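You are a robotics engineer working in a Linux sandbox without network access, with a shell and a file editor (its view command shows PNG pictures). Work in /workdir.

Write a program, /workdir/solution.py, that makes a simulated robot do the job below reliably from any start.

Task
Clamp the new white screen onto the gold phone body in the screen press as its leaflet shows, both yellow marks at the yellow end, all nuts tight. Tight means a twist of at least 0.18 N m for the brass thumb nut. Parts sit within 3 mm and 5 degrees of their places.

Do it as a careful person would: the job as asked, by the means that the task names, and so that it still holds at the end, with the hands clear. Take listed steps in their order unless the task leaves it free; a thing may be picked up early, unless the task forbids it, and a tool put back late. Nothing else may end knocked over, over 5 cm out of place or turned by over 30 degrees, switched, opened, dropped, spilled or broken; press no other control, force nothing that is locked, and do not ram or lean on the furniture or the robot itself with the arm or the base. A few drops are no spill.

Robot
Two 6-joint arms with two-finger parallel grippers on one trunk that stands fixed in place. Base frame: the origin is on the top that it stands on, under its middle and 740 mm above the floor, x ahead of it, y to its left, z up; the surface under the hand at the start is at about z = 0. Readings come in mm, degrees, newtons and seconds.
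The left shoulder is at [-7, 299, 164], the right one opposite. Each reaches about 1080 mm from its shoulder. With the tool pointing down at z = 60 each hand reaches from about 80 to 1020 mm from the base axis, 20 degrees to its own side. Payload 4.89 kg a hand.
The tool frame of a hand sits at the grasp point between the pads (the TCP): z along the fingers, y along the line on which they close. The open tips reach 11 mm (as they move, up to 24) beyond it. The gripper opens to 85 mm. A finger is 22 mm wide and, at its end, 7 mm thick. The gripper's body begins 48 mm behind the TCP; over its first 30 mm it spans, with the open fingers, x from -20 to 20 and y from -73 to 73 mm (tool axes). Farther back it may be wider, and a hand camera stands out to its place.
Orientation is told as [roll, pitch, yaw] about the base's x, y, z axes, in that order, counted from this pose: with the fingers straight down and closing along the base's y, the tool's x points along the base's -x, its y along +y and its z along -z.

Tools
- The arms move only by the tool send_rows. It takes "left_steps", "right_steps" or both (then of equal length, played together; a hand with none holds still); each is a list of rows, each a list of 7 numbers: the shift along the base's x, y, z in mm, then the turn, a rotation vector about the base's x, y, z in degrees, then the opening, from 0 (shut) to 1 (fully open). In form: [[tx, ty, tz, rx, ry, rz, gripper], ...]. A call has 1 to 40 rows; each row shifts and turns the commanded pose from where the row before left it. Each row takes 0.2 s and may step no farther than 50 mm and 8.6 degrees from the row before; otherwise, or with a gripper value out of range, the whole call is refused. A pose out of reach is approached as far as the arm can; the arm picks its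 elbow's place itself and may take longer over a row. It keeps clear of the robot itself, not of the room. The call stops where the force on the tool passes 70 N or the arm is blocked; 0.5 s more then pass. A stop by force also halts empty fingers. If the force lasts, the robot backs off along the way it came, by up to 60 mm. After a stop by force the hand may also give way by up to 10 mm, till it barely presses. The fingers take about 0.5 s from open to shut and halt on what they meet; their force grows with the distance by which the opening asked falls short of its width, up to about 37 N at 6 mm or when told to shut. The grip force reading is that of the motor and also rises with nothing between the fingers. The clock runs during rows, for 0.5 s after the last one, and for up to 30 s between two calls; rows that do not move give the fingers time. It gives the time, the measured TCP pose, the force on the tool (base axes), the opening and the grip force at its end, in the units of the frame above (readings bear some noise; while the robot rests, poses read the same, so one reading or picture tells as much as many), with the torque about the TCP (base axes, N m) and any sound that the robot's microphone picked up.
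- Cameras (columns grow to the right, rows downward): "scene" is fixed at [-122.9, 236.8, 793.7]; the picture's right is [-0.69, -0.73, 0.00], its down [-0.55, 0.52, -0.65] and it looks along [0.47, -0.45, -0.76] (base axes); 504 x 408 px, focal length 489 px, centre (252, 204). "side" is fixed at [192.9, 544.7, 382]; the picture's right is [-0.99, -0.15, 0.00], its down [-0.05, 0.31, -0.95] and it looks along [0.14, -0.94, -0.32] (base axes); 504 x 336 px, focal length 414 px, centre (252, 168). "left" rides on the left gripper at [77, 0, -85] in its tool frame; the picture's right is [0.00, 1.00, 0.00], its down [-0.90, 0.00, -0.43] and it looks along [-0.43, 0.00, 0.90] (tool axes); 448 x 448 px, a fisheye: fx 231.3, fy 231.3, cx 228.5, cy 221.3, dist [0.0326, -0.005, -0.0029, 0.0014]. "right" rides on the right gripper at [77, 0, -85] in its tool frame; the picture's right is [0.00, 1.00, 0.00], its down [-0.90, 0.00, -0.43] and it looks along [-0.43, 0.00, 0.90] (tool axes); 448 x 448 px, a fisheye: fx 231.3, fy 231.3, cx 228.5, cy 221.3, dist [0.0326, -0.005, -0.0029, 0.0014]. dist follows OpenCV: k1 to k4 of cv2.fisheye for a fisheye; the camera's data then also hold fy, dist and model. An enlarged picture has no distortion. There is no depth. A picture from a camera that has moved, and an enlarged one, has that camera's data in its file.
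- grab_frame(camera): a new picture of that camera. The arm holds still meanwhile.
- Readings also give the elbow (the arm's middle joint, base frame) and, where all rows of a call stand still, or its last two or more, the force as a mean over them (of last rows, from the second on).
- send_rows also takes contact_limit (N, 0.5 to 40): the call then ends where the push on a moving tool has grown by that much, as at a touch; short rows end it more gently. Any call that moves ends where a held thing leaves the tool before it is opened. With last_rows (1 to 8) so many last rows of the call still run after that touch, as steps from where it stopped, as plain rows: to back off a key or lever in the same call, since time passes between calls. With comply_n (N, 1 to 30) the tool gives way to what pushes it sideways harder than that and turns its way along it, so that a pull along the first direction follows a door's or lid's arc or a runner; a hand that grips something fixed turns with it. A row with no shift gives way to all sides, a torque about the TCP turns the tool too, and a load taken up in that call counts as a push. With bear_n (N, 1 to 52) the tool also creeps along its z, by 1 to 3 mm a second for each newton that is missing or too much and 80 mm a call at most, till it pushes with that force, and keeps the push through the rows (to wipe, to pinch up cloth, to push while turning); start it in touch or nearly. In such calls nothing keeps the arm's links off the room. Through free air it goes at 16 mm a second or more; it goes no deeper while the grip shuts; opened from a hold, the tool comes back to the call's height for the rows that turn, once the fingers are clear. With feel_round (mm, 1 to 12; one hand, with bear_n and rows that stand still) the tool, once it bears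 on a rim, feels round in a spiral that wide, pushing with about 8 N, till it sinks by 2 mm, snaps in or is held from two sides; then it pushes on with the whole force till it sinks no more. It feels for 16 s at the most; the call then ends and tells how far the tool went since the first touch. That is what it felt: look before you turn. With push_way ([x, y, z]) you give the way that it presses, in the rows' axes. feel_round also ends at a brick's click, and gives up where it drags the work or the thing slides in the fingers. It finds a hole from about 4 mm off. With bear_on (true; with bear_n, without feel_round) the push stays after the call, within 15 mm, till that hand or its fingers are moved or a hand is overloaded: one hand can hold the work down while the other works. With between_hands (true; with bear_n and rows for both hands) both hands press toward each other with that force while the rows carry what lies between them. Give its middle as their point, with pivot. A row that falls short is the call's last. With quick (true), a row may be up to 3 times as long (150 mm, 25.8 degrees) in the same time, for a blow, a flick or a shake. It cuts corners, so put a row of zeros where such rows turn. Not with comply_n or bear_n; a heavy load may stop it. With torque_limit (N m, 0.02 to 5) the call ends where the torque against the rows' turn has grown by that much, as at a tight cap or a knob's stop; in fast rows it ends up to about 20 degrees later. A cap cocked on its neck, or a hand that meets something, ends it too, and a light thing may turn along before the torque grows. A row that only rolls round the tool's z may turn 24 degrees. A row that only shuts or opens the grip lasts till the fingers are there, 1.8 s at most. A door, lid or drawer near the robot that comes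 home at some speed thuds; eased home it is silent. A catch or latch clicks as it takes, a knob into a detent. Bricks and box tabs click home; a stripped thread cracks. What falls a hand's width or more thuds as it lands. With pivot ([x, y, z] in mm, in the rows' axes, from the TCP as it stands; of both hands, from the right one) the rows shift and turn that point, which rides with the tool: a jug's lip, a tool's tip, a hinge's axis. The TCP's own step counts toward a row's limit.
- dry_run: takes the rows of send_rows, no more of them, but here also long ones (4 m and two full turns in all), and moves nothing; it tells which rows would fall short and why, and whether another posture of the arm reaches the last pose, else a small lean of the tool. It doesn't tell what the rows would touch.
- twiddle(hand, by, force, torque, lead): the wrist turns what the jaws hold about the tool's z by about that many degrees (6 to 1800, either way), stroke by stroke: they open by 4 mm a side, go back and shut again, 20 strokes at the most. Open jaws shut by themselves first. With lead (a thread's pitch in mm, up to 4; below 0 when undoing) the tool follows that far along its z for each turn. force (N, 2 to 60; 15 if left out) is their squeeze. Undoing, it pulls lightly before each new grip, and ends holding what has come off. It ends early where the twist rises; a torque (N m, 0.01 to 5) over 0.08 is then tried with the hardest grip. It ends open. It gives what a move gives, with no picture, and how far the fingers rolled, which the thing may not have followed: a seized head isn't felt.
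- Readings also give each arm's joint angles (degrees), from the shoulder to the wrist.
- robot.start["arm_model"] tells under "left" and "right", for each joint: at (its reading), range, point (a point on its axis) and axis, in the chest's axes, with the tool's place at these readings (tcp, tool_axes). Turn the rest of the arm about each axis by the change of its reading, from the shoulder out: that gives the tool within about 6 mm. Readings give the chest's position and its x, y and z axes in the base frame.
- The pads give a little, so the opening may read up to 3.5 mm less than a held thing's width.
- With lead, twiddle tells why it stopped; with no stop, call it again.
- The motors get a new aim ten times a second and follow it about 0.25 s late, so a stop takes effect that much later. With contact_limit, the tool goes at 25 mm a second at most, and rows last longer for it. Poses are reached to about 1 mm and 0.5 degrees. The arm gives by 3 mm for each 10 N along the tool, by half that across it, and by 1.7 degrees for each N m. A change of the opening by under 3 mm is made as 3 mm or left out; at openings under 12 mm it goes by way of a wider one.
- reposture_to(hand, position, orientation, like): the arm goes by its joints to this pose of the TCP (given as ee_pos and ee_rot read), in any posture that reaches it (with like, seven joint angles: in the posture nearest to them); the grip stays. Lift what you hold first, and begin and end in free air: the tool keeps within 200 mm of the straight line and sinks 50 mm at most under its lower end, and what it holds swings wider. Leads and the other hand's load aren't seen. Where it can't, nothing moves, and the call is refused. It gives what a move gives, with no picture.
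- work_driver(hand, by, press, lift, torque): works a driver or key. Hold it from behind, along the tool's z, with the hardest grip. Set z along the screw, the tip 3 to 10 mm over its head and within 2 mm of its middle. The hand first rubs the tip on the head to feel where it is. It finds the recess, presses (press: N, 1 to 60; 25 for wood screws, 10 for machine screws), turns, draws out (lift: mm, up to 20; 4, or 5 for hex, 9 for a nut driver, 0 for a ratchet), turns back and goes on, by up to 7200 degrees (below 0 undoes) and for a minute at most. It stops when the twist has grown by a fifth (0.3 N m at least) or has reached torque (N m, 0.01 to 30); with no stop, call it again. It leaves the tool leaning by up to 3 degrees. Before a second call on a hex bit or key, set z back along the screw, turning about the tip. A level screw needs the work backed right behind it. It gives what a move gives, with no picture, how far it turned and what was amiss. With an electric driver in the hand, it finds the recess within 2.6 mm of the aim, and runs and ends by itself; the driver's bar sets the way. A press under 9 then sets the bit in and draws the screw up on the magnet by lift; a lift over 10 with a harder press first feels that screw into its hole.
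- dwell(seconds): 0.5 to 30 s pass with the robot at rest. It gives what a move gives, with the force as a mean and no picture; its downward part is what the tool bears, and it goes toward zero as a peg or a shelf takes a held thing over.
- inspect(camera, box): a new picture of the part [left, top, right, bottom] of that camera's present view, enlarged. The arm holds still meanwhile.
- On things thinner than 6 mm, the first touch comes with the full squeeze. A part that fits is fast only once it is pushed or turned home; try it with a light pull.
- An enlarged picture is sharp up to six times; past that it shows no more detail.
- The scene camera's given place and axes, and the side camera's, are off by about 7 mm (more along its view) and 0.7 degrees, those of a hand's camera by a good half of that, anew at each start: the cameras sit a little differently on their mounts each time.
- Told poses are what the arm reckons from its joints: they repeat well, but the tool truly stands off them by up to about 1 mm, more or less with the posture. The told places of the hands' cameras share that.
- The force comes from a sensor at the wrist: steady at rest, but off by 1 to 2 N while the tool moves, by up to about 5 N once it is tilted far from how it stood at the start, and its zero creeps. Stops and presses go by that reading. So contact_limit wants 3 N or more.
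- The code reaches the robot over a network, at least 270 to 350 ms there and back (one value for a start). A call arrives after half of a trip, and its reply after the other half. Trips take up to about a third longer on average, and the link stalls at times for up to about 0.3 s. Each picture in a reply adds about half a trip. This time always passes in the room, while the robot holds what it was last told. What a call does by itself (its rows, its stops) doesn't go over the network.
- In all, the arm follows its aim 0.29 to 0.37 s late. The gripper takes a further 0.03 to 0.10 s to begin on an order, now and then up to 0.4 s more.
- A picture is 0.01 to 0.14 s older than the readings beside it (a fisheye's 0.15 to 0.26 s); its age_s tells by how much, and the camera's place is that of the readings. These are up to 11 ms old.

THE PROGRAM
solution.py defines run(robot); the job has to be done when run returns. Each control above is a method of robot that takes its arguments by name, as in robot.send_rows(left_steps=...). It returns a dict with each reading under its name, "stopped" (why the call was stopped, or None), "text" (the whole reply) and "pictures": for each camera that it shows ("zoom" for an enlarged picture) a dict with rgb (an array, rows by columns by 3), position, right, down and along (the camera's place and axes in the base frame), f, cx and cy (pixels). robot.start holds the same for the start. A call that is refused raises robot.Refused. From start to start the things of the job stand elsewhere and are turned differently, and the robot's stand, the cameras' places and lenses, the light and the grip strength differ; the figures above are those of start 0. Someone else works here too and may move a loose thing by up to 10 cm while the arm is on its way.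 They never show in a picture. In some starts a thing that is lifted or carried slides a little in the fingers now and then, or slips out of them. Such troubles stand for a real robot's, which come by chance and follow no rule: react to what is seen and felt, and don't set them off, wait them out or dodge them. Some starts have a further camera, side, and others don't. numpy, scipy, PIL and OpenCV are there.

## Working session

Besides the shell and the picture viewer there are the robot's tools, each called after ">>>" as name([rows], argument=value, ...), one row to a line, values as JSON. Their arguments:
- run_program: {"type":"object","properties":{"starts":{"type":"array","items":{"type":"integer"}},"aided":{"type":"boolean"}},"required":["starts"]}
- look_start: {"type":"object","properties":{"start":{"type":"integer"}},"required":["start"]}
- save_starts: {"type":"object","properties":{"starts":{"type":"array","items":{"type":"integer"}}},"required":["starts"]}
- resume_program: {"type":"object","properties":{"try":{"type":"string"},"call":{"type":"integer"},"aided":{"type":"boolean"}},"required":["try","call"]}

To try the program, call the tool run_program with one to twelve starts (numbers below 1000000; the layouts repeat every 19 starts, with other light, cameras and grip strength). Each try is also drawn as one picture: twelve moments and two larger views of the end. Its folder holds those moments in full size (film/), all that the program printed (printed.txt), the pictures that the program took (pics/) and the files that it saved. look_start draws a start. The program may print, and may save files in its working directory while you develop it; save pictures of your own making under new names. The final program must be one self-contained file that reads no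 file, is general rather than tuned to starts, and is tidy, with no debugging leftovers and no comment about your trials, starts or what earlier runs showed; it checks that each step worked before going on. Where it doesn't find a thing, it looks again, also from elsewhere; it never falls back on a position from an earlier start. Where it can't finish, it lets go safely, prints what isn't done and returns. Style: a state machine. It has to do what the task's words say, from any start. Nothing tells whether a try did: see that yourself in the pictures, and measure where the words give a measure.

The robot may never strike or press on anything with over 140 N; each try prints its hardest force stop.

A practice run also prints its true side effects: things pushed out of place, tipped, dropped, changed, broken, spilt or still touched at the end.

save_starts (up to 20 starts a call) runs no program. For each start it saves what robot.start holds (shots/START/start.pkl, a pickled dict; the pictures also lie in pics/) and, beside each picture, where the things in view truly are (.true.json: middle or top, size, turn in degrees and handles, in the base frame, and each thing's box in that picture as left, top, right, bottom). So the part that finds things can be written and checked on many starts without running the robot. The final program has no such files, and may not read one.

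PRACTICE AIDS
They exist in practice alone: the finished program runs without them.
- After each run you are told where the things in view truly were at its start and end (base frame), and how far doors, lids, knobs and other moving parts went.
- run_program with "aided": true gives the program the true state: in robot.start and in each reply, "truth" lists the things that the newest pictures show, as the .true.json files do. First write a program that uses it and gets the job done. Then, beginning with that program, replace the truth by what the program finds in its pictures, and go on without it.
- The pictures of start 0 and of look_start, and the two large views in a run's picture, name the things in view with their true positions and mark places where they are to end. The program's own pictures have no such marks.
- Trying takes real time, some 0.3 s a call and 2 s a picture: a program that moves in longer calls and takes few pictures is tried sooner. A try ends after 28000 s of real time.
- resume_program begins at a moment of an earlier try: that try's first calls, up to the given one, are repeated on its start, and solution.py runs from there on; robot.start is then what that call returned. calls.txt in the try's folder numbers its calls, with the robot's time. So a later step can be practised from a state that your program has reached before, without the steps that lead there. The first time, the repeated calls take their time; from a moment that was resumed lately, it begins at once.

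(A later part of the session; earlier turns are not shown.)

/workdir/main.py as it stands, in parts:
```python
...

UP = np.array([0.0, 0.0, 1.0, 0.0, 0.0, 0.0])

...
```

>>> resume_program(try="028_start2", call=515, aided=true)

```text
start 2: the program ran to its end; ended at 1165 s after 79 calls; force stops 0; side effects: none; picture: runs/032_start2/film.png
truly, at the start (base frame, mm): gold phone body middle [142.0, -171.0, 4.0], turned 178.0 degrees; new white screen middle [249.0, -267.0, 15.0], turned -89.0 degrees; red pressure plate middle [447.0, -181.0, 17.0], turned 0.0 degrees; orange buffer middle [428.0, -360.0, 8.0], turned 171.0 degrees; orange buffer middle [225.0, -330.0, 8.0], turned 120.0 degrees; orange buffer middle [467.0, -488.0, 8.0], turned -128.0 degrees; orange buffer middle [271.0, -126.0, 8.0], turned -57.0 degrees; brass thumb nut middle [348.0, -307.0, 7.0], turned 52.0 degrees; brass thumb nut middle [219.0, -440.0, 7.0], turned -93.0 degrees; brass thumb nut middle [443.0, -317.0, 7.0], turned -113.0 degrees; brass thumb nut middle [271.0, -397.0, 7.0], turned -170.0 degrees; folded orange t-shirt middle [270.0, -712.0, 29.0], turned -89.0 degrees; folded orange t-shirt middle [277.0, -709.0, 9.0], turned -91.0 degrees; screen press leaflet middle [619.0, -195.0, 133.0], turned -90.0 degrees; rear housing middle [356.0, 220.0, 14.0], turned -90.0 degrees; screen rest middle [249.0, -267.0, 7.0], turned -89.0 degrees
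truly, at the end (base frame, mm): gold phone body middle [357.0, -40.0, 18.0], turned -90.0 degrees; new white screen middle [356.0, -40.0, 22.0], turned -90.0 degrees; red pressure plate middle [356.0, -40.0, 40.0], turned -90.0 degrees; orange buffer middle [407.0, -85.0, 40.0], turned -144.0 degrees; orange buffer middle [307.0, -85.0, 40.0], turned -3.0 degrees; orange buffer middle [306.0, 6.0, 40.0], turned -37.0 degrees; orange buffer middle [406.0, 7.0, 40.0], turned -84.0 degrees; brass thumb nut middle [348.0, -307.0, 7.0], turned 52.0 degrees; brass thumb nut middle [219.0, -440.0, 7.0], turned -93.0 degrees; brass thumb nut middle [443.0, -317.0, 7.0], turned -113.0 degrees; brass thumb nut middle [271.0, -397.0, 7.0], turned -170.0 degrees; rear housing middle [356.0, 220.0, 14.0], turned -90.0 degrees; bar phone leaflet middle [620.0, 365.0, 133.0], turned -90.0 degrees; steel inner frame middle [416.0, 345.0, 4.0], turned -90.0 degrees; number keypad middle [416.0, 505.0, 3.0], turned -90.0 degrees; call key strip middle [346.0, 505.0, 3.0], turned -90.0 degrees
('put_buffer', '028_start2/cp_515.pkl')
rearrange orange buffer True False 25.48
rearrange orange buffer True True 7.2
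ok
```

```bash
cd /workdir && grep -v "^seen" runs/030_start0/notes.txt | sed 's/brass thumb //; s/, 0.0, 0.0,//' | cut -c1-130 | head -44
```

```text
== put_nut call 0 t 1353.6
recognise nut False [0.8, 0.8] [378.03, -25.29, 29.13 -120.14]
  measured [377.33, -25.88, 29.78 -120.14] 0.64 0.63
recognise nut True [0.71, 0.72] [380.87, -26.03, 27.18 169.86]
recognise nut False [0.8, 0.8] [378.03, -25.29, 29.13 -120.14]
  look nut False [-2.28, 0.9, -6.67, -4.76, -9.01, -0.0] 0.56
  look nut True [-1.13, 0.2, 0.27, -0.17, 0.1, -0.0] 0.76
rearrange nut True False 5.97
  look nut True [0.1, 0.14, 0.03, -0.04, 0.11, 0.0] 0.77
  take nut [377.7, -25.2, 57.3, 0.2, 0.2, 29.8] [0.45, -0.01, -0.02, -0.2, -0.2, 0.06] w 23.6 36.4 [-0.1, -0.8, -0.3]
  staged [-0.22, -0.11, -0.22, 0.2, 0.5, 0.26]
recognise nut False [0.97, 0.97] [360.16, -272.82, -0.0 -154.0]
  measured [360.26, -272.81, -1.08 -154.0] 1.0 1.0
recognise nut True [0.65, 0.65] [359.83, -272.41, -34.91 -34.0]
recognise nut False [0.97, 0.97] [360.16, -272.82, -0.0 -154.0]
  look nut False [-0.19, -0.11, -3.36, -0.28, -0.14, -0.0] 0.68
  look nut True [-0.42, 0.04, 0.26, -0.11, 0.09, -0.0] 0.93
rearrange nut True True 4.61
  look nut True [-0.15, -0.28, 0.28, -0.04, 0.14, 0.0] 0.87
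  take nut [369.2, -261.4, 23.7, -0.4, 54.8, 56.3] [-0.34, 0.41, 0.02, 0.4, 0.2, -0.3] w 24.8 36.1 [0.1, -1.8, 2.5]
  staged [0.58, -0.62, -0.37, -0.53, -0.2, 0.19]
recognise nut False [0.56, 0.6] [218.38, -123.62, 0.05 -28.0]
  measured [221.1, -125.5, 5.3 -28.0] 0.31 0.33
recognise nut True [0.94, 0.94] [217.98, -124.35, 6.97 -28.0]
recognise nut False [0.56, 0.6] [218.38, -123.62, 0.05 -28.0]
rearrange nut True False 5.31
  take nut [217.9, -124.4, 26.5, 0.0, 0.1, -28.0] [0.08, 0.05, -0.1, 0.0, -0.1, -0.0] w 23.2 35.5 [-1.2, 0.1, 0.0]
  staged [-0.59, 0.46, 0.1, 0.1, 0.0, -0.0]
recognise nut False [0.55, 0.59] [217.36, -124.78, -3.58 -28.0]
  measured [219.26, -126.78, 4.76 -28.0] 0.31 0.32
recognise nut True [0.93, 0.94] [215.97, -125.25, 7.04 -28.0]
recognise nut False [0.55, 0.59] [217.36, -124.78, -3.58 -28.0]
rearrange nut True True 29.54
  take nut [228.9, -132.2, 25.2, 0.1, 54.8, -28.2] [-0.2, 0.19, 0.02, -0.1, 0.2, 0.2] w 23.2 36.6 [-3.6, -1.9, -1.3]
  staged [0.34, -1.04, 2.22, 0.06, 0.1, 0.14]
recognise nut False [0.97, 0.97] [360.77, -274.08, -0.0 -64.0]
  measured [361.0, -274.32, 1.44 -64.0] 1.0 1.0
recognise nut True [0.63, 0.63] [360.98, -273.67, -33.75 -54.0]
recognise nut False [0.97, 0.97] [360.77, -274.08, -0.0 -64.0]
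  look nut False [0.6, 0.71, 0.27, -0.1, 0.07, 0.0] 0.96
  look nut True [0.55, 0.63, 4.44, -0.16, 0.11, 0.0] 0.7
  take nut [361.9, -274.6, 26.9, 0.2, -0.3, -3.9] [0.03, 0.04, -0.5, -0.2, 0.3, -0.1] w 25.1 36.5 [-0.2, -0.7, 0.0]
  look nut False [0.09, 0.08, 0.51, -0.2, -0.08, -0.0] 1.0
  lowered [-0.01, -0.03, 6.71, 0.13, 0.03, 0.34] [0.3, -1.7, 0.0]
```

>>> resume_program(try="028_start17", call=1023, aided=true)

```text
start 17: the program ran to its end; ended at 2469 s after 77 calls; force stops 0; side effects: none; picture: runs/033_start17/film.png
truly, at the start (base frame, mm): gold phone body middle [303.0, -164.0, 4.0], turned -100.0 degrees; new white screen middle [311.0, -273.0, 15.0], turned -101.0 degrees; red pressure plate middle [451.0, -220.0, 17.0], turned 0.0 degrees; orange buffer middle [193.0, -82.0, 8.0], turned 50.0 degrees; orange buffer middle [99.0, -297.0, 8.0], turned -47.0 degrees; orange buffer middle [456.0, -448.0, 8.0], turned 25.0 degrees; orange buffer middle [104.0, -162.0, 8.0], turned 179.0 degrees; brass thumb nut middle [252.0, -357.0, 7.0], turned 179.0 degrees; brass thumb nut middle [226.0, -431.0, 7.0], turned -11.0 degrees; brass thumb nut middle [444.0, -341.0, 7.0], turned -160.0 degrees; brass thumb nut middle [300.0, -456.0, 7.0], turned -166.0 degrees; folded orange t-shirt middle [270.0, -712.0, 29.0], turned -89.0 degrees; screen press leaflet middle [619.0, -195.0, 133.0], turned -90.0 degrees; folded orange t-shirt middle [277.0, -709.0, 9.0], turned -91.0 degrees; screen rest middle [311.0, -273.0, 7.0], turned -101.0 degrees; rear housing middle [356.0, 220.0, 14.0], turned -90.0 degrees
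truly, at the end (base frame, mm): gold phone body middle [357.0, -39.0, 18.0], turned -90.0 degrees; new white screen middle [357.0, -39.0, 22.0], turned -90.0 degrees; red pressure plate middle [356.0, -40.0, 40.0], turned 90.0 degrees; orange buffer middle [306.0, -85.0, 40.0], turned 30.0 degrees; orange buffer middle [306.0, 6.0, 40.0], turned 96.0 degrees; orange buffer middle [406.0, 6.0, 40.0], turned -39.0 degrees; orange buffer middle [406.0, -85.0, 40.0], turned 156.0 degrees; brass thumb nut middle [406.0, -86.0, 60.0], turned -152.0 degrees; brass thumb nut middle [306.0, -86.0, 60.0], turned 37.0 degrees; brass thumb nut middle [306.0, 6.0, 60.0], turned -157.0 degrees; brass thumb nut middle [406.0, 6.0, 60.0], turned -97.0 degrees; rear housing middle [356.0, 220.0, 14.0], turned -90.0 degrees; bar phone leaflet middle [620.0, 365.0, 133.0], turned -90.0 degrees; screen rest middle [311.0, -273.0, 7.0], turned -101.0 degrees; steel inner frame middle [416.0, 345.0, 4.0], turned -90.0 degrees; number keypad middle [416.0, 505.0, 3.0], turned -90.0 degrees
('put_nut', '028_start17/cp_1023.pkl')
rearrange brass thumb nut False False 28.81
ok
```

>>> resume_program(try="028_start18", call=637, aided=true)

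```text
start 18: the program ran to its end; ended at 1380 s after 35 calls; force stops 0; side effects: none; picture: runs/034_start18/film.png
truly, at the start (base frame, mm): gold phone body middle [217.0, -165.0, 4.0], turned 85.0 degrees; new white screen middle [268.0, -282.0, 15.0], turned -76.0 degrees; red pressure plate middle [434.0, -217.0, 17.0], turned 4.0 degrees; orange buffer middle [498.0, -496.0, 8.0], turned -65.0 degrees; orange buffer middle [153.0, -273.0, 8.0], turned 36.0 degrees; orange buffer middle [137.0, -341.0, 8.0], turned -43.0 degrees; orange buffer middle [416.0, -367.0, 8.0], turned -18.0 degrees; brass thumb nut middle [408.0, -417.0, 7.0], turned -86.0 degrees; brass thumb nut middle [368.0, -346.0, 7.0], turned 180.0 degrees; brass thumb nut middle [344.0, -420.0, 7.0], turned 94.0 degrees; brass thumb nut middle [272.0, -419.0, 7.0], turned 169.0 degrees; folded orange t-shirt middle [270.0, -712.0, 29.0], turned -89.0 degrees; screen press leaflet middle [619.0, -195.0, 133.0], turned -90.0 degrees; folded orange t-shirt middle [277.0, -709.0, 9.0], turned -91.0 degrees; rear housing middle [356.0, 220.0, 14.0], turned -90.0 degrees; screen rest middle [268.0, -282.0, 7.0], turned -76.0 degrees
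truly, at the end (base frame, mm): gold phone body middle [356.0, -40.0, 18.0], turned -90.0 degrees; new white screen middle [356.0, -40.0, 22.0], turned -90.0 degrees; red pressure plate middle [355.0, -39.0, 40.0], turned 90.0 degrees; orange buffer middle [405.0, 6.0, 40.0], turned -9.0 degrees; orange buffer middle [305.0, -85.0, 40.0], turned 9.0 degrees; orange buffer middle [405.0, -86.0, 40.0], turned -37.0 degrees; orange buffer middle [306.0, 6.0, 40.0], turned 25.0 degrees; brass thumb nut middle [408.0, -417.0, 7.0], turned -86.0 degrees; brass thumb nut middle [368.0, -346.0, 7.0], turned 180.0 degrees; brass thumb nut middle [344.0, -420.0, 7.0], turned 94.0 degrees; brass thumb nut middle [272.0, -419.0, 7.0], turned 169.0 degrees; rear housing middle [356.0, 220.0, 14.0], turned -90.0 degrees; bar phone leaflet middle [620.0, 365.0, 133.0], turned -90.0 degrees; steel inner frame middle [416.0, 345.0, 4.0], turned -90.0 degrees; number keypad middle [416.0, 505.0, 3.0], turned -90.0 degrees; call key strip middle [346.0, 505.0, 3.0], turned -90.0 degrees
('put_buffer', '028_start18/cp_637.pkl')
ok
```

```bash
cd /workdir && ls && ls runs | tail -15 && wc -l src/*.py && cat mk.sh && cat tools/full.py && cat tools/resume.py && cat tools/rec.py
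```

```text
__pycache__
main.py
mk.sh
pics
runs
shots
solution.py
src
start0
tools
027_start15
027_start16
027_start9
028_start0
028_start1
028_start17
028_start18
028_start2
028_start7
029_start18
030_start0
031_start1
032_start2
033_start17
034_start18
   14 src/10_head.py
   53 src/20_geom.py
  166 src/25_things.py
  222 src/30_arm.py
   57 src/40_view.py
  220 src/50_see.py
  163 src/60_plan.py
  575 src/70_job.py
 1470 total
#!/bin/bash
# mk.sh [experiment.py] : builds solution.py
cd /workdir
cat src/*.py > main.py
if [ -n "$1" ]; then cat main.py tools/rec.py "$1" > solution.py; else cp main.py solution.py; fi
python3 -m py_compile solution.py && date
def exp(robot):
    watch()
    out=open('notes.txt','w'); real=sys.stdout; sys.stdout=out
    try: Job(robot).run()
    except Exception: traceback.print_exc(file=out)
    sys.stdout=real; out.close()
    print(*[l[:150] for l in open('notes.txt') if not l.startswith((' ','==','examine','seen','press','recog','rearr'))][-8:],sep='',end='')
import glob,re
def exp(robot):
    """goes on from the checkpoint that fits the resumed moment, for STATES successful states"""
    t=robot.start['time']; pos=np.array(robot.start['right_ee_pos']); best=None
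    for f in glob.glob('/workdir/runs/0*/notes.txt'):
        for name,call,tt in re.findall(r'== (\w+) call (\d+) t ([\d.]+)',open(f).read()):
            cp=f.split('/')[-2]+f'/cp_{call}.pkl'
            if abs(float(tt)-t)<0.6 and np.abs(pickle.load(open('/workdir/runs/'+cp,'rb'))[0]['pose'][:3]-pos).max()<1: best=(name,cp)
    print(best); watch(); j=restore(robot,best[1]); done=[0]
    def run_down(self,seat): self.bench.turn_nut(360.0,SNUG)
    Job.run_down=run_down
    for n in STATE_NAMES:
        def w(f):
            import functools
            @functools.wraps(f)
            def g(self):
                nxt=f(self); done[0]+=1
                if done[0]>=STATES or nxt is None or nxt.__name__=='tighten': print('ok'); return None
                return nxt
            return g
        setattr(Job,n,w(getattr(Job,n)))
    first=getattr(j,best[0]); j.make_room=first
    out=open('notes.txt','w'); real=sys.stdout; sys.stdout=out
    try: j.run()
    except Exception: traceback.print_exc(file=out)
    sys.stdout=real; out.close()
    print(*[l[:110].rstrip()+'\n' for l in open('notes.txt') if not l.startswith((' ','==','examine','seen','press','recog'))][-14:],sep='',end='')


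import pickle, time, traceback, os, sys
class Rec:
    def __init__(s,robot):
        s._r=robot; s.start=robot.start; s.Refused=robot.Refused; s.log=[]; s.truth=robot.start.get('truth')
    def __getattr__(s,n):
        f=getattr(s._r,n)
        def g(**k):
            o=f(**k); s.log.append((n,k,o))
            if o.get('truth') is not None: s.truth=o['truth']
            return o
        return g
    def save(s): pickle.dump((s.start,s.log),open('log.pkl','wb'))
def show(a,tag=''):
    print(tag,'t',a.reply['time'],a.pose.round(1).tolist(),'F',a.force.tolist(),'T',a.torque.tolist(),'w',a.width,a.reply[a.name+'_grasp_force'],a.stopped or '')
def said(a): print('   >>',' | '.join(l for l in a.reply['text'].split('\n') if not l.startswith(('left_','right_','chest','time','truth')))[:600])
KN={n:k for n,k in list(globals().items()) if isinstance(k,Kind)}; KN.update(LEANING_NUT=LEANING[NUT][0],LEANING_BUFFER=LEANING[BUFFER][0]); NK={k:n for n,k in KN.items()}
def checkpoint(j,tag):
    b=j.bench; pack=lambda T:[(NK[t.kind],t.place,t.score) for t in T]
    a={k:v for k,v in vars(j.arm).items() if k not in('robot','reply')}
    ob={k:v for k,v in vars(b).items() if k not in('robot','arm','things','held','loose')}; ob['loose']=[NK[k] for k in b.loose]
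    oj={k:v for k,v in vars(j).items() if k not in('robot','arm','bench','idle_arm') and not callable(v)}
    last=max(i for i,l in enumerate(j.robot.log) if 'right_ee_pos' in l[2])+1 if j.robot.log else 0
    pickle.dump((a,ob,oj,pack(b.things),pack([b.held] if b.held else [])),open(f'cp_{last}.pkl','wb'))
    print('==',tag,'call',last,'t',j.arm.reply['time'])
def restore(robot,path):
    a,ob,oj,th,he=pickle.load(open('/workdir/runs/'+path,'rb')); un=lambda T:[Thing(KN[n],p,s) for n,p,s in T]
    j=Job.__new__(Job); b=j.bench=Bench.__new__(Bench); j.arm=b.arm=Arm.__new__(Arm)
    vars(j.arm).update(a); vars(b).update(ob); vars(j).update(oj); j.robot=b.robot=j.arm.robot=robot
    b.loose=[KN[n] for n in b.loose]
    b.things,b.held=un(th),(un(he) or [None])[0]; j.arm.read(robot.start)
    return j
def watch():
    import functools
    for n in STATE_NAMES:
        def wrapit(f):
            @functools.wraps(f)
            def g(self):
                checkpoint(self,f.__name__); return f(self)
            return g
        setattr(Job,n,wrapit(getattr(Job,n)))
STATE_NAMES=[n for n in 'lay_body lay_screen lay_plate put_buffer put_nut tighten review'.split() if hasattr(Job,n)]
def run(robot):
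    r=Rec(robot)
    try: exp(r)
    except Exception: traceback.print_exc(file=sys.stdout)
    r.save()
```

```bash
cd /workdir && cat src/10_head.py src/20_geom.py src/25_things.py src/30_arm.py
```

```text
"""Clamps the screen onto the phone body in the screen press.

The leaflet's order is: body, screen, pressure plate, four buffers, four thumb nuts.
Lengths are in mm, angles in degrees, forces in N. A pose is the vector
[x, y, z, roll, pitch, yaw]; a frame is a 4 x 4 matrix.
"""
import itertools
from dataclasses import dataclass, replace

import cv2
import numpy as np
from scipy.optimize import least_squares
from scipy.spatial.transform import Rotation


# ---------------------------------------------------------------- geometry

UP = np.array([0.0, 0.0, 1.0, 0.0, 0.0, 0.0])


class Trouble(Exception):
    """A step did not work out."""


def wrap(angle):
    return (angle + 180.0) % 360.0 - 180.0


def heading(vector):
    return float(np.degrees(np.arctan2(vector[1], vector[0])))


def direction(angle):
    return np.array([np.cos(np.radians(angle)), np.sin(np.radians(angle))])


def frame(pose):
    matrix = np.eye(4)
    matrix[:3, :3] = Rotation.from_euler("xyz", pose[3:], degrees=True).as_matrix()
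    matrix[:3, 3] = pose[:3]
    return matrix


def pose_of(matrix):
    angles = Rotation.from_matrix(matrix[:3, :3]).as_euler("xyz", degrees=True)
    return np.r_[matrix[:3, 3], angles]


def flat(x, y, z=0.0, yaw=0.0):
    return frame([x, y, z, 0.0, 0.0, yaw])


def yaw_of(matrix):
    return heading(matrix[:2, 0])


def tilt_of(matrix):
    return float(np.degrees(np.arccos(np.clip(matrix[2, 2], -1.0, 1.0))))


def moved(matrix, points):
    return np.asarray(points, float) @ matrix[:3, :3].T + matrix[:3, 3]


def inverse(matrix):
    return np.linalg.inv(matrix)



# ---------------------------------------------------------------- the things of the job

class Shape:
    """A level rectangle with rounded corners; a disc if the rounding is as large as it can be."""

    def __init__(self, half_x, half_y, rounding=0.0, x=0.0, y=0.0):
        self.half = np.array([half_x, half_y])
        self.rounding = rounding
        self.middle = np.array([x, y])

    def distance(self, points):
        """Distance from the outline, below 0 inside."""
        over = np.abs(points[..., :2] - self.middle) - self.half + self.rounding
        return np.linalg.norm(np.maximum(over, 0.0), axis=-1) + np.minimum(over.max(-1), 0.0) - self.rounding

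    def outline(self):
        """Points on the straight sides (of a disc: all round) and the outward normals there."""
        if self.rounding >= self.half.max():
            normals = direction(np.linspace(0.0, 360.0, 24 if self.rounding < 6.0 else 60, endpoint=False)).T
            return self.middle + self.rounding * normals, normals
        points, normals = [], []
        for axis, sign in itertools.product((0, 1), (-1.0, 1.0)):
            normal, along = sign * np.eye(2)[axis], np.eye(2)[1 - axis]
            span = self.half[1 - axis] - self.rounding - 1.2
            for offset in np.linspace(-span, span, int(0.8 * span) + 2):
                points.append(self.middle + self.half[axis] * normal + offset * along)
                normals.append(normal)
        return np.array(points), np.array(normals)


def disc(radius, x=0.0, y=0.0):
    return Shape(radius, radius, radius, x, y)


class Edge:
    """An outline at height z, inside which the picture has more of the tone than outside (None: another colour).

    With a foot, the outline is that of a block of one colour: where the camera
    sees the block's wall, the edge in the picture lies at the height of the foot.
    """

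    def __init__(self, shape, z, tone, foot=None):
        points, normals = shape.outline()
        self.points = np.c_[points, np.full(len(points), z)]
        self.normals = np.c_[normals, np.zeros(len(points))]
        self.tone = tone
        self.foot = z if foot is None else foot


@dataclass(eq=False)
class Kind:
    """What a thing looks like and how it is held. Its frame lies in its underside, x toward the yellow end."""

    name: str
    shape: Shape
    face: float                 # height of what the camera sees
    paint: tuple = ()           # outlines and their colours
    edges: tuple = ()
    glossy: Shape = None        # where the colour depends on the light
    symmetry: float = 360.0     # the least turn after which it looks the same; 0 if it is round
    rests_at: float = 0.0       # height at which it is laid out
    blocks: tuple = ()          # outlines and heights of what stands in a hand's way
    width: float = 0.0          # what the fingers hold
    waist: float = 0.0          # height of the middle of that
    tips: float = 2.5           # how high the fingertips stay
    holds: tuple = (0.0,)       # how far off its middle it may be held
    grip_turn: float = 15.0     # the turn from one way of holding it to the next
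    upright: "Kind" = None      # the part that this is another stance of
    tipped: "Kind" = None       # what a quarter turn makes of a thing that has fallen over

    def __post_init__(self):
        self.blocks = self.blocks or [(self.shape, self.face + 1.0)]
        self.width = self.width or 2.0 * self.shape.half[1]
        self.radius = float(np.linalg.norm(self.shape.half - self.shape.rounding) + self.shape.rounding)
        self.small = self.radius < 20.0
        self.upright = self.upright or self

    def corners(self, margin=0.0):
        x, y = self.shape.half + margin
        return np.array([[sx * x, sy * y, self.face] for sx in (-1, 1) for sy in (-1, 1)])


LIGHT, DARK = (0.33, 0.33, 0.33), (-0.33, -0.33, -0.33)
YELLOW, RED, GREEN = (0.3, 0.7, -1.0), (1.0, -0.5, -0.5), (-1.0, 1.0, 0.0)
NOT_WARM, NOT_RED = (-1.0, 0.0, 1.0), (-1.0, 0.5, 0.5)
MAT_RGB, PLATE_RGB, MARK_RGB, HOLE_RGB = (105, 120, 135), (165, 65, 62), (220, 182, 60), (35, 35, 38)
ORANGE_RGB, BRASS_RGB = (205, 105, 58), (180, 140, 62)

BED_TOP = 14.0
RIB_TOP = 17.0
PLATE_TOP = 32.4
STUD_TOP = 57.0
THREAD_PITCH = 1.0
STUDS = np.array([[50.0, 46.0], [-50.0, -46.0], [50.0, -46.0], [-50.0, 46.0]])

BED, LABEL = Shape(85.0, 64.5, 5.0), Shape(7.0, 30.0, 0.3, x=76.55)
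RIBS = [Shape(2.45, 14.9, 0.8, x=x) for x in (-64.1, 64.1)] + [Shape(14.9, 2.45, 0.8, y=y) for y in (-32.1, 32.1)]
PRESS = Kind(
    "screen press", BED, BED_TOP,
    paint=[(BED, (135, 135, 142)), (LABEL, (200, 168, 58)), *((rib, (60, 58, 58)) for rib in RIBS)],
    edges=[Edge(LABEL, BED_TOP + 0.2, YELLOW), *(Edge(rib, RIB_TOP - 0.7, DARK, BED_TOP + 0.7) for rib in RIBS)],
    blocks=[(BED, BED_TOP), (Shape(12.0, 87.0), 6.0), *((rib, RIB_TOP) for rib in RIBS),
            *((disc(6.0, *stud), STUD_TOP) for stud in STUDS)])

MARK = Shape(4.7, 13.8, 0.5, x=52.55)
CASE, INSIDE = Shape(61.0, 29.0, 8.0), Shape(58.3, 26.25, 4.0)
BATTERY, STRIP = Shape(31.7, 22.2, 0.5, x=-11.35), Shape(3.6, 16.75, 0.3, x=-51.45)
BODY = Kind(
    "gold phone body", CASE, 6.8,
    paint=[(CASE, (225, 200, 160)), (INSIDE, (90, 88, 92)), (Shape(14.0, 25.0, x=38.0), (120, 118, 115)),
           (BATTERY, (64, 62, 60)), (STRIP, (75, 120, 85)), (MARK, MARK_RGB)],
    edges=[Edge(INSIDE, 6.8, DARK), Edge(BATTERY, 6.8, DARK), Edge(STRIP, 6.8, GREEN), Edge(MARK, 6.8, YELLOW)],
    blocks=[(CASE, 7.1)], tips=1.8, holds=(-28.5, 28.5), grip_turn=180.0)

GLASS, DISPLAY = Shape(59.4, 27.35, 7.0), Shape(44.25, 24.35)
SCREEN = Kind(
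    "new white screen", GLASS, 3.0,
    paint=[(GLASS, (235, 232, 225)), (DISPLAY, (70, 70, 72)), (MARK, MARK_RGB)],
    edges=[Edge(GLASS, 3.0, LIGHT), Edge(DISPLAY, 3.0, DARK), Edge(MARK, 3.0, YELLOW)],
    glossy=DISPLAY, rests_at=13.0, tips=-1.3, holds=(0.0, -27.0, 27.0), grip_turn=180.0)

FOOT = Shape(55.0, 20.0)
REST = Kind("screen rest", FOOT, 13.0, blocks=[(FOOT, 3.0), *((Shape(5.0, 17.0, x=x), 13.0) for x in (-40.0, 40.0))])

SHEET, KNOB, HOLES = Shape(63.9, 57.9), disc(14.0), [disc(3.88, *stud) for stud in STUDS]
PLATE = Kind(
    "red pressure plate", SHEET, 9.0,
    paint=[(SHEET, PLATE_RGB), (KNOB, (85, 62, 60)), *((hole, HOLE_RGB) for hole in HOLES)],
    edges=[Edge(SHEET, 9.0, RED), *(Edge(hole, 9.0, NOT_RED) for hole in HOLES)],
    symmetry=180.0, blocks=[(SHEET, 9.0), (KNOB, 33.0)], width=28.0, tips=12.0)

BUFFER = Kind(
    "orange buffer", disc(8.0), 16.0,
    paint=[(disc(8.0), ORANGE_RGB), (disc(3.5), (70, 42, 35))],
    edges=[Edge(disc(8.0), 16.0, None), Edge(disc(3.5), 16.0, NOT_WARM)],
    symmetry=0.0, waist=8.0, holds=(0.0, -4.5, 4.5))

LYING_BUFFER = Kind(
    "orange buffer", Shape(8.0, 8.0), 9.0,
    paint=[(Shape(8.0, 8.0), (140, 70, 42)), (Shape(8.0, 5.5), ORANGE_RGB)],
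    symmetry=180.0, blocks=[(Shape(8.0, 8.0), 16.0)], waist=8.0, tips=1.0, holds=BUFFER.holds, grip_turn=90.0,
    upright=BUFFER, tipped=BUFFER)

WHEEL, BORE = disc(12.75), disc(3.27)
NUT = Kind(
    "brass thumb nut", disc(12.5), 14.0,
    paint=[(WHEEL, BRASS_RGB), (BORE, HOLE_RGB)],
    edges=[Edge(WHEEL, 13.8, None), Edge(BORE, 13.8, NOT_WARM)],
    symmetry=0.0, waist=9.0)

LYING_NUT = Kind(
    "brass thumb nut", Shape(7.0, 12.5, x=-2.0), 14.0,
    paint=[(Shape(5.0, 12.5), (110, 85, 42)), (Shape(5.0, 8.0), BRASS_RGB), (Shape(2.0, 7.0, x=-7.0), (140, 108, 50))],
    blocks=[(Shape(7.0, 12.5, x=-2.0), 25.0)], waist=12.5, grip_turn=180.0, upright=NUT, tipped=NUT)

FLIPPED_NUT = Kind(
    "brass thumb nut", disc(12.5), 10.0, paint=NUT.paint,
    edges=[Edge(WHEEL, 9.8, None), Edge(BORE, 13.8, NOT_WARM)],
    symmetry=0.0, blocks=NUT.blocks, waist=5.0, tips=1.0, upright=NUT, tipped=LYING_NUT)

PARTS = (BODY, SCREEN, PLATE, BUFFER, NUT)
FALLEN = {BUFFER: [LYING_BUFFER], NUT: [LYING_NUT]}
LEANING = {part: [replace(part, edges=(), tips=1.5)] for part in FALLEN}


# ---------------------------------------------------------------- arms

FULL_OPENING = 85.0
WRIST_LENGTH = 242.0
WRIST_OFFSET = 134.0
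WRIST_LINK = 100.0
SHOULDER_HEIGHT = 164.0
ARM_REACH = 805.0
NEAREST_WRIST = 252.0
NEAREST_HAND = (26.0, 46.0), (113.0, 137.0)     # heights, and how near to its own column the hand may be there
ROOM_AHEAD = (100.0, 260.0), (430.0, 575.0)     # heights, and how far ahead the wrist may be there
COLUMN_ROOM = 160.0
ROLL_LIMIT = 168.0
RING = 350.0
CARRY_HEIGHT = 115.0
ABOVE_ALL = 310.0


class Arm:
    """One arm with its gripper and hand camera. Poses are those of the TCP."""

    def __init__(self, robot, name):
        self.robot = robot
        self.name = name
        self.side = 1.0 if name == "right" else -1.0
        self.base = np.array(robot.start["arm_model"][name]["point"][0][:2], float)
        self.read(robot.start)
        self.lens = robot.start["pictures"][name]
        told = np.array([self.lens[key] for key in ("right", "down", "along", "position")], float).T
        self.told_mount = inverse(frame(self.pose)) @ np.r_[told, [[0.0, 0.0, 0.0, 1.0]]]
        self.mount_error = np.zeros(6)
        self.aim = self.pose.copy()
        self.opening = FULL_OPENING
        self.failed_grips = []

    def read(self, reply):
        self.reply = reply
        self.stopped = reply["stopped"]
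        self.pose = self.unwound(np.r_[reply[self.name + "_ee_pos"], reply[self.name + "_ee_rot"]])
        self.force = np.array(reply[self.name + "_ft_force"], float)
        self.torque = np.array(reply[self.name + "_wrist_torque"], float)
        self.width = float(reply[self.name + "_width"])

    def wrist(self, pose):
        return moved(frame(pose), [0.0, 0.0, WRIST_LENGTH])

    def posture(self, pose):
        """Heading of the arm, the wrist's radius, the arm's stretch and the last joint's angle."""
        wrist = self.wrist(pose)
        radius = np.linalg.norm(wrist[:2] - self.base)
        swing = heading(wrist[:2] - self.base)
        swing -= self.side * np.degrees(np.arcsin(min(1.0, WRIST_OFFSET / max(radius, 1.0))))
        axes = frame(pose)[:3, :3]
        across = np.r_[direction(swing + 90.0), 0.0]
        link = np.cross(across, axes[:, 2])
        link /= np.linalg.norm(link)
        inner = wrist - WRIST_LINK * link - np.r_[self.base, SHOULDER_HEIGHT]
        stretch = np.hypot(inner[:2] @ direction(swing), inner[2])
        roll = np.degrees(np.arctan2(np.cross(link, axes[:, 0]) @ axes[:, 2], link @ axes[:, 0]))
        return swing, radius, stretch, roll

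    def unwound(self, pose):
        """The same pose, with the yaw that the last joint can turn to."""
        swing, _, _, roll = self.posture(pose)
        pose = np.array(pose, float)
        pose[5] = swing + roll + wrap(pose[5] - swing - roll)
        return pose

    def may_reach(self, pose):
        swing, radius, stretch, roll = self.posture(pose)
        wrist = self.wrist(pose)
        return (radius > NEAREST_WRIST and stretch < ARM_REACH and abs(roll) < ROLL_LIMIT and abs(swing) < 168.0
                and np.linalg.norm(pose[:2] - self.base) > np.interp(pose[2], *NEAREST_HAND)
                and wrist[0] < np.interp(wrist[2], *ROOM_AHEAD))

    def outward(self, pose):
        """The level way along the pads that leads away from the arm's own column."""
        way = direction(pose[5])
        return np.r_[way * np.sign(way @ (pose[:2] - self.base)), np.zeros(4)]

    def raised(self, pose, height):
        """The pose so much higher; close to the arm's own column, also farther from that."""
        lack = COLUMN_ROOM - np.linalg.norm(pose[:2] - self.base)
        return pose + height * UP + np.clip(lack, 0.0, 1.3 * height) * self.outward(pose)

    def route(self, start, goal, height):
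        """Waypoints up to the height, over to the goal and down; long ways lead round a ring near the column."""
        start, goal = self.unwound(start), self.unwound(goal)
        first, last = (self.raised(pose, max(0.0, height - pose[2])) for pose in (start, goal))
        ends = [self.wrist(pose)[:2] - self.base for pose in (first, last)]
        angles = [heading(end) for end in ends]
        radii = [np.linalg.norm(end) for end in ends]
        if height < ABOVE_ALL:
            radii = np.minimum(radii, RING)
        count = int(abs(angles[1] - angles[0]) // 15.0) + 1
        points = [first]
        for share in np.arange(count + 1) / count if count > 1 else []:
            pose = first + share * (last - first)
            radius = radii[0] + share * (radii[1] - radii[0])
            wrist = self.base + radius * direction(angles[0] + share * (angles[1] - angles[0]))
            pose[:2] += wrist - self.wrist(pose)[:2]
            points.append(pose)
        return points + [last, goal]

    def rows(self, points, step, turn):
        rows, before = [], self.aim
        for point in points:
            point = self.unwound(point)
            span = point - before
            count = int(np.ceil(max(np.linalg.norm(span[:3]) / step, np.linalg.norm(span[3:]) / turn) - 1e-6))
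            poses = [before + span * k / count for k in range(count + 1)] if count else []
            for a, b in zip(poses, poses[1:]):
                spin = Rotation.from_matrix(frame(b)[:3, :3] @ frame(a)[:3, :3].T).as_rotvec(degrees=True)
                rows.append([*map(float, b[:3] - a[:3]), *map(float, spin), self.opening / FULL_OPENING])
            before = point
        return rows

    def still(self, count):
        return [[0.0] * 6 + [self.opening / FULL_OPENING]] * count

    def can_follow(self, points):
        rows = self.rows(points, 2000.0, 60.0)
        try:
            return not rows or "fall short" not in self.robot.dry_run(**{self.name + "_steps": rows})["text"]
        except self.robot.Refused:
            return False

    def send(self, rows, **options):
        self.read(self.robot.send_rows(**{self.name + "_steps": rows}, **options))

    def follow(self, points, step=35.0, **options):
        """Moves through the points; tells whether the last one was reached without a stop."""
        rows = self.rows(points, step, 8.0) + self.still(1)
        for first in range(0, len(rows), 40):
            self.send(rows[first:first + 40], **options)
            if self.stopped:
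                break
        goal = self.unwound(points[-1])
        miss = np.inf if self.stopped else np.abs(self.pose - goal).max()
        self.aim = goal if miss < 2.0 else self.pose.copy()
        return miss < 6.0

    def go(self, points, step=35.0):
        if not self.follow(points, step):
            raise Trouble(f"the {self.name} arm did not arrive ({self.stopped})")

    def travel(self, goal, height=CARRY_HEIGHT):
        self.go(self.route(self.aim, goal, height))

    def approach(self, goal):
        """Travels to a pose, ready to stop at a touch on the way down to it."""
        self.go(self.route(self.aim, goal, CARRY_HEIGHT)[:-1])
        if not self.follow([goal], 5.0, contact_limit=7.0):
            raise Trouble("the hand met something on its way down")

    def settle(self, goal, lever=0.0):
        """Goes to a pose more closely than one move does. `lever` is the size of what the hand holds."""
        goal = self.unwound(goal)
        self.go([goal], step=10.0)
        bias = np.zeros(6)
        for attempt in range(10):
            miss = goal - self.pose
            off = np.linalg.norm(np.r_[miss[:2], 0.7 * miss[2], lever * np.radians(miss[5])])
            if off < 0.3 + 0.03 * attempt:
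                break
            bias += 0.6 * miss * [1.0, 1.0, 1.0, 0.0, 0.0, 1.0]
            self.go([goal + bias + np.r_[0.0, 0.0, 0.0, 0.15 * direction(137.0 * attempt), 0.0]])
        self.aim -= bias

    def lower(self, depth, limit=5.0, step=1.0):
        """Goes straight down until it touches something; tells whether it did."""
        self.follow([self.aim - depth * UP], step, contact_limit=limit)
        return bool(self.stopped)

    def work(self, tool, **options):
        """Calls a control that moves the arm in its own way."""
        self.read(tool(**options))
        self.aim = self.pose.copy()

    def lift(self, height):
        self.go([self.raised(self.aim, height)], step=12.0)

    def move_fingers(self, *openings):
        rows = []
        for opening in openings:
            self.opening = min(opening, FULL_OPENING)
            rows += self.still(1)
        self.send(rows + self.still(2))

    def shut_on(self, width):
        self.move_fingers(width + 5.5, width + 1.5, max(width - 9.0, 11.0))

    def release(self):
        self.move_fingers(self.width + 3.3, self.width + 6.7, self.width + 10.0)

    def grips(self):
        """Tells whether something keeps the fingers from closing as far as they were told to."""
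        return self.width > self.opening + 1.5

    def mount(self):
        return self.told_mount @ frame(self.mount_error)

    def view(self):
        return View(self.robot.grab_frame(camera=self.name)["pictures"][self.name], self)

    def zoom(self, points):
        """An enlarged picture that holds these points."""
        pixels = project(self.lens, moved(inverse(frame(self.pose) @ self.mount()), points))
        size = self.lens["rgb"].shape[0]
        low, high = np.clip(pixels.min(0), 0, size), np.clip(pixels.max(0), 0, size)
        side = int(np.clip((high - low).max(), size / 6.0, 0.75 * size))
        left, top = (int(v) for v in np.clip((low + high - side) / 2.0, 0, size - side))
        reply = self.robot.inspect(camera=self.name, box=[left, top, left + side, top + side])
        return View(reply["pictures"]["zoom"], self)


def tip_depth(opening):
    """How far the fingertips reach beyond the TCP."""
    return float(np.interp(opening, [0.0, 16.0, 25.0, 40.0, 55.0, 70.0, 85.0],
                           [23.9, 24.2, 23.9, 22.7, 19.9, 16.2, 11.3]))
```

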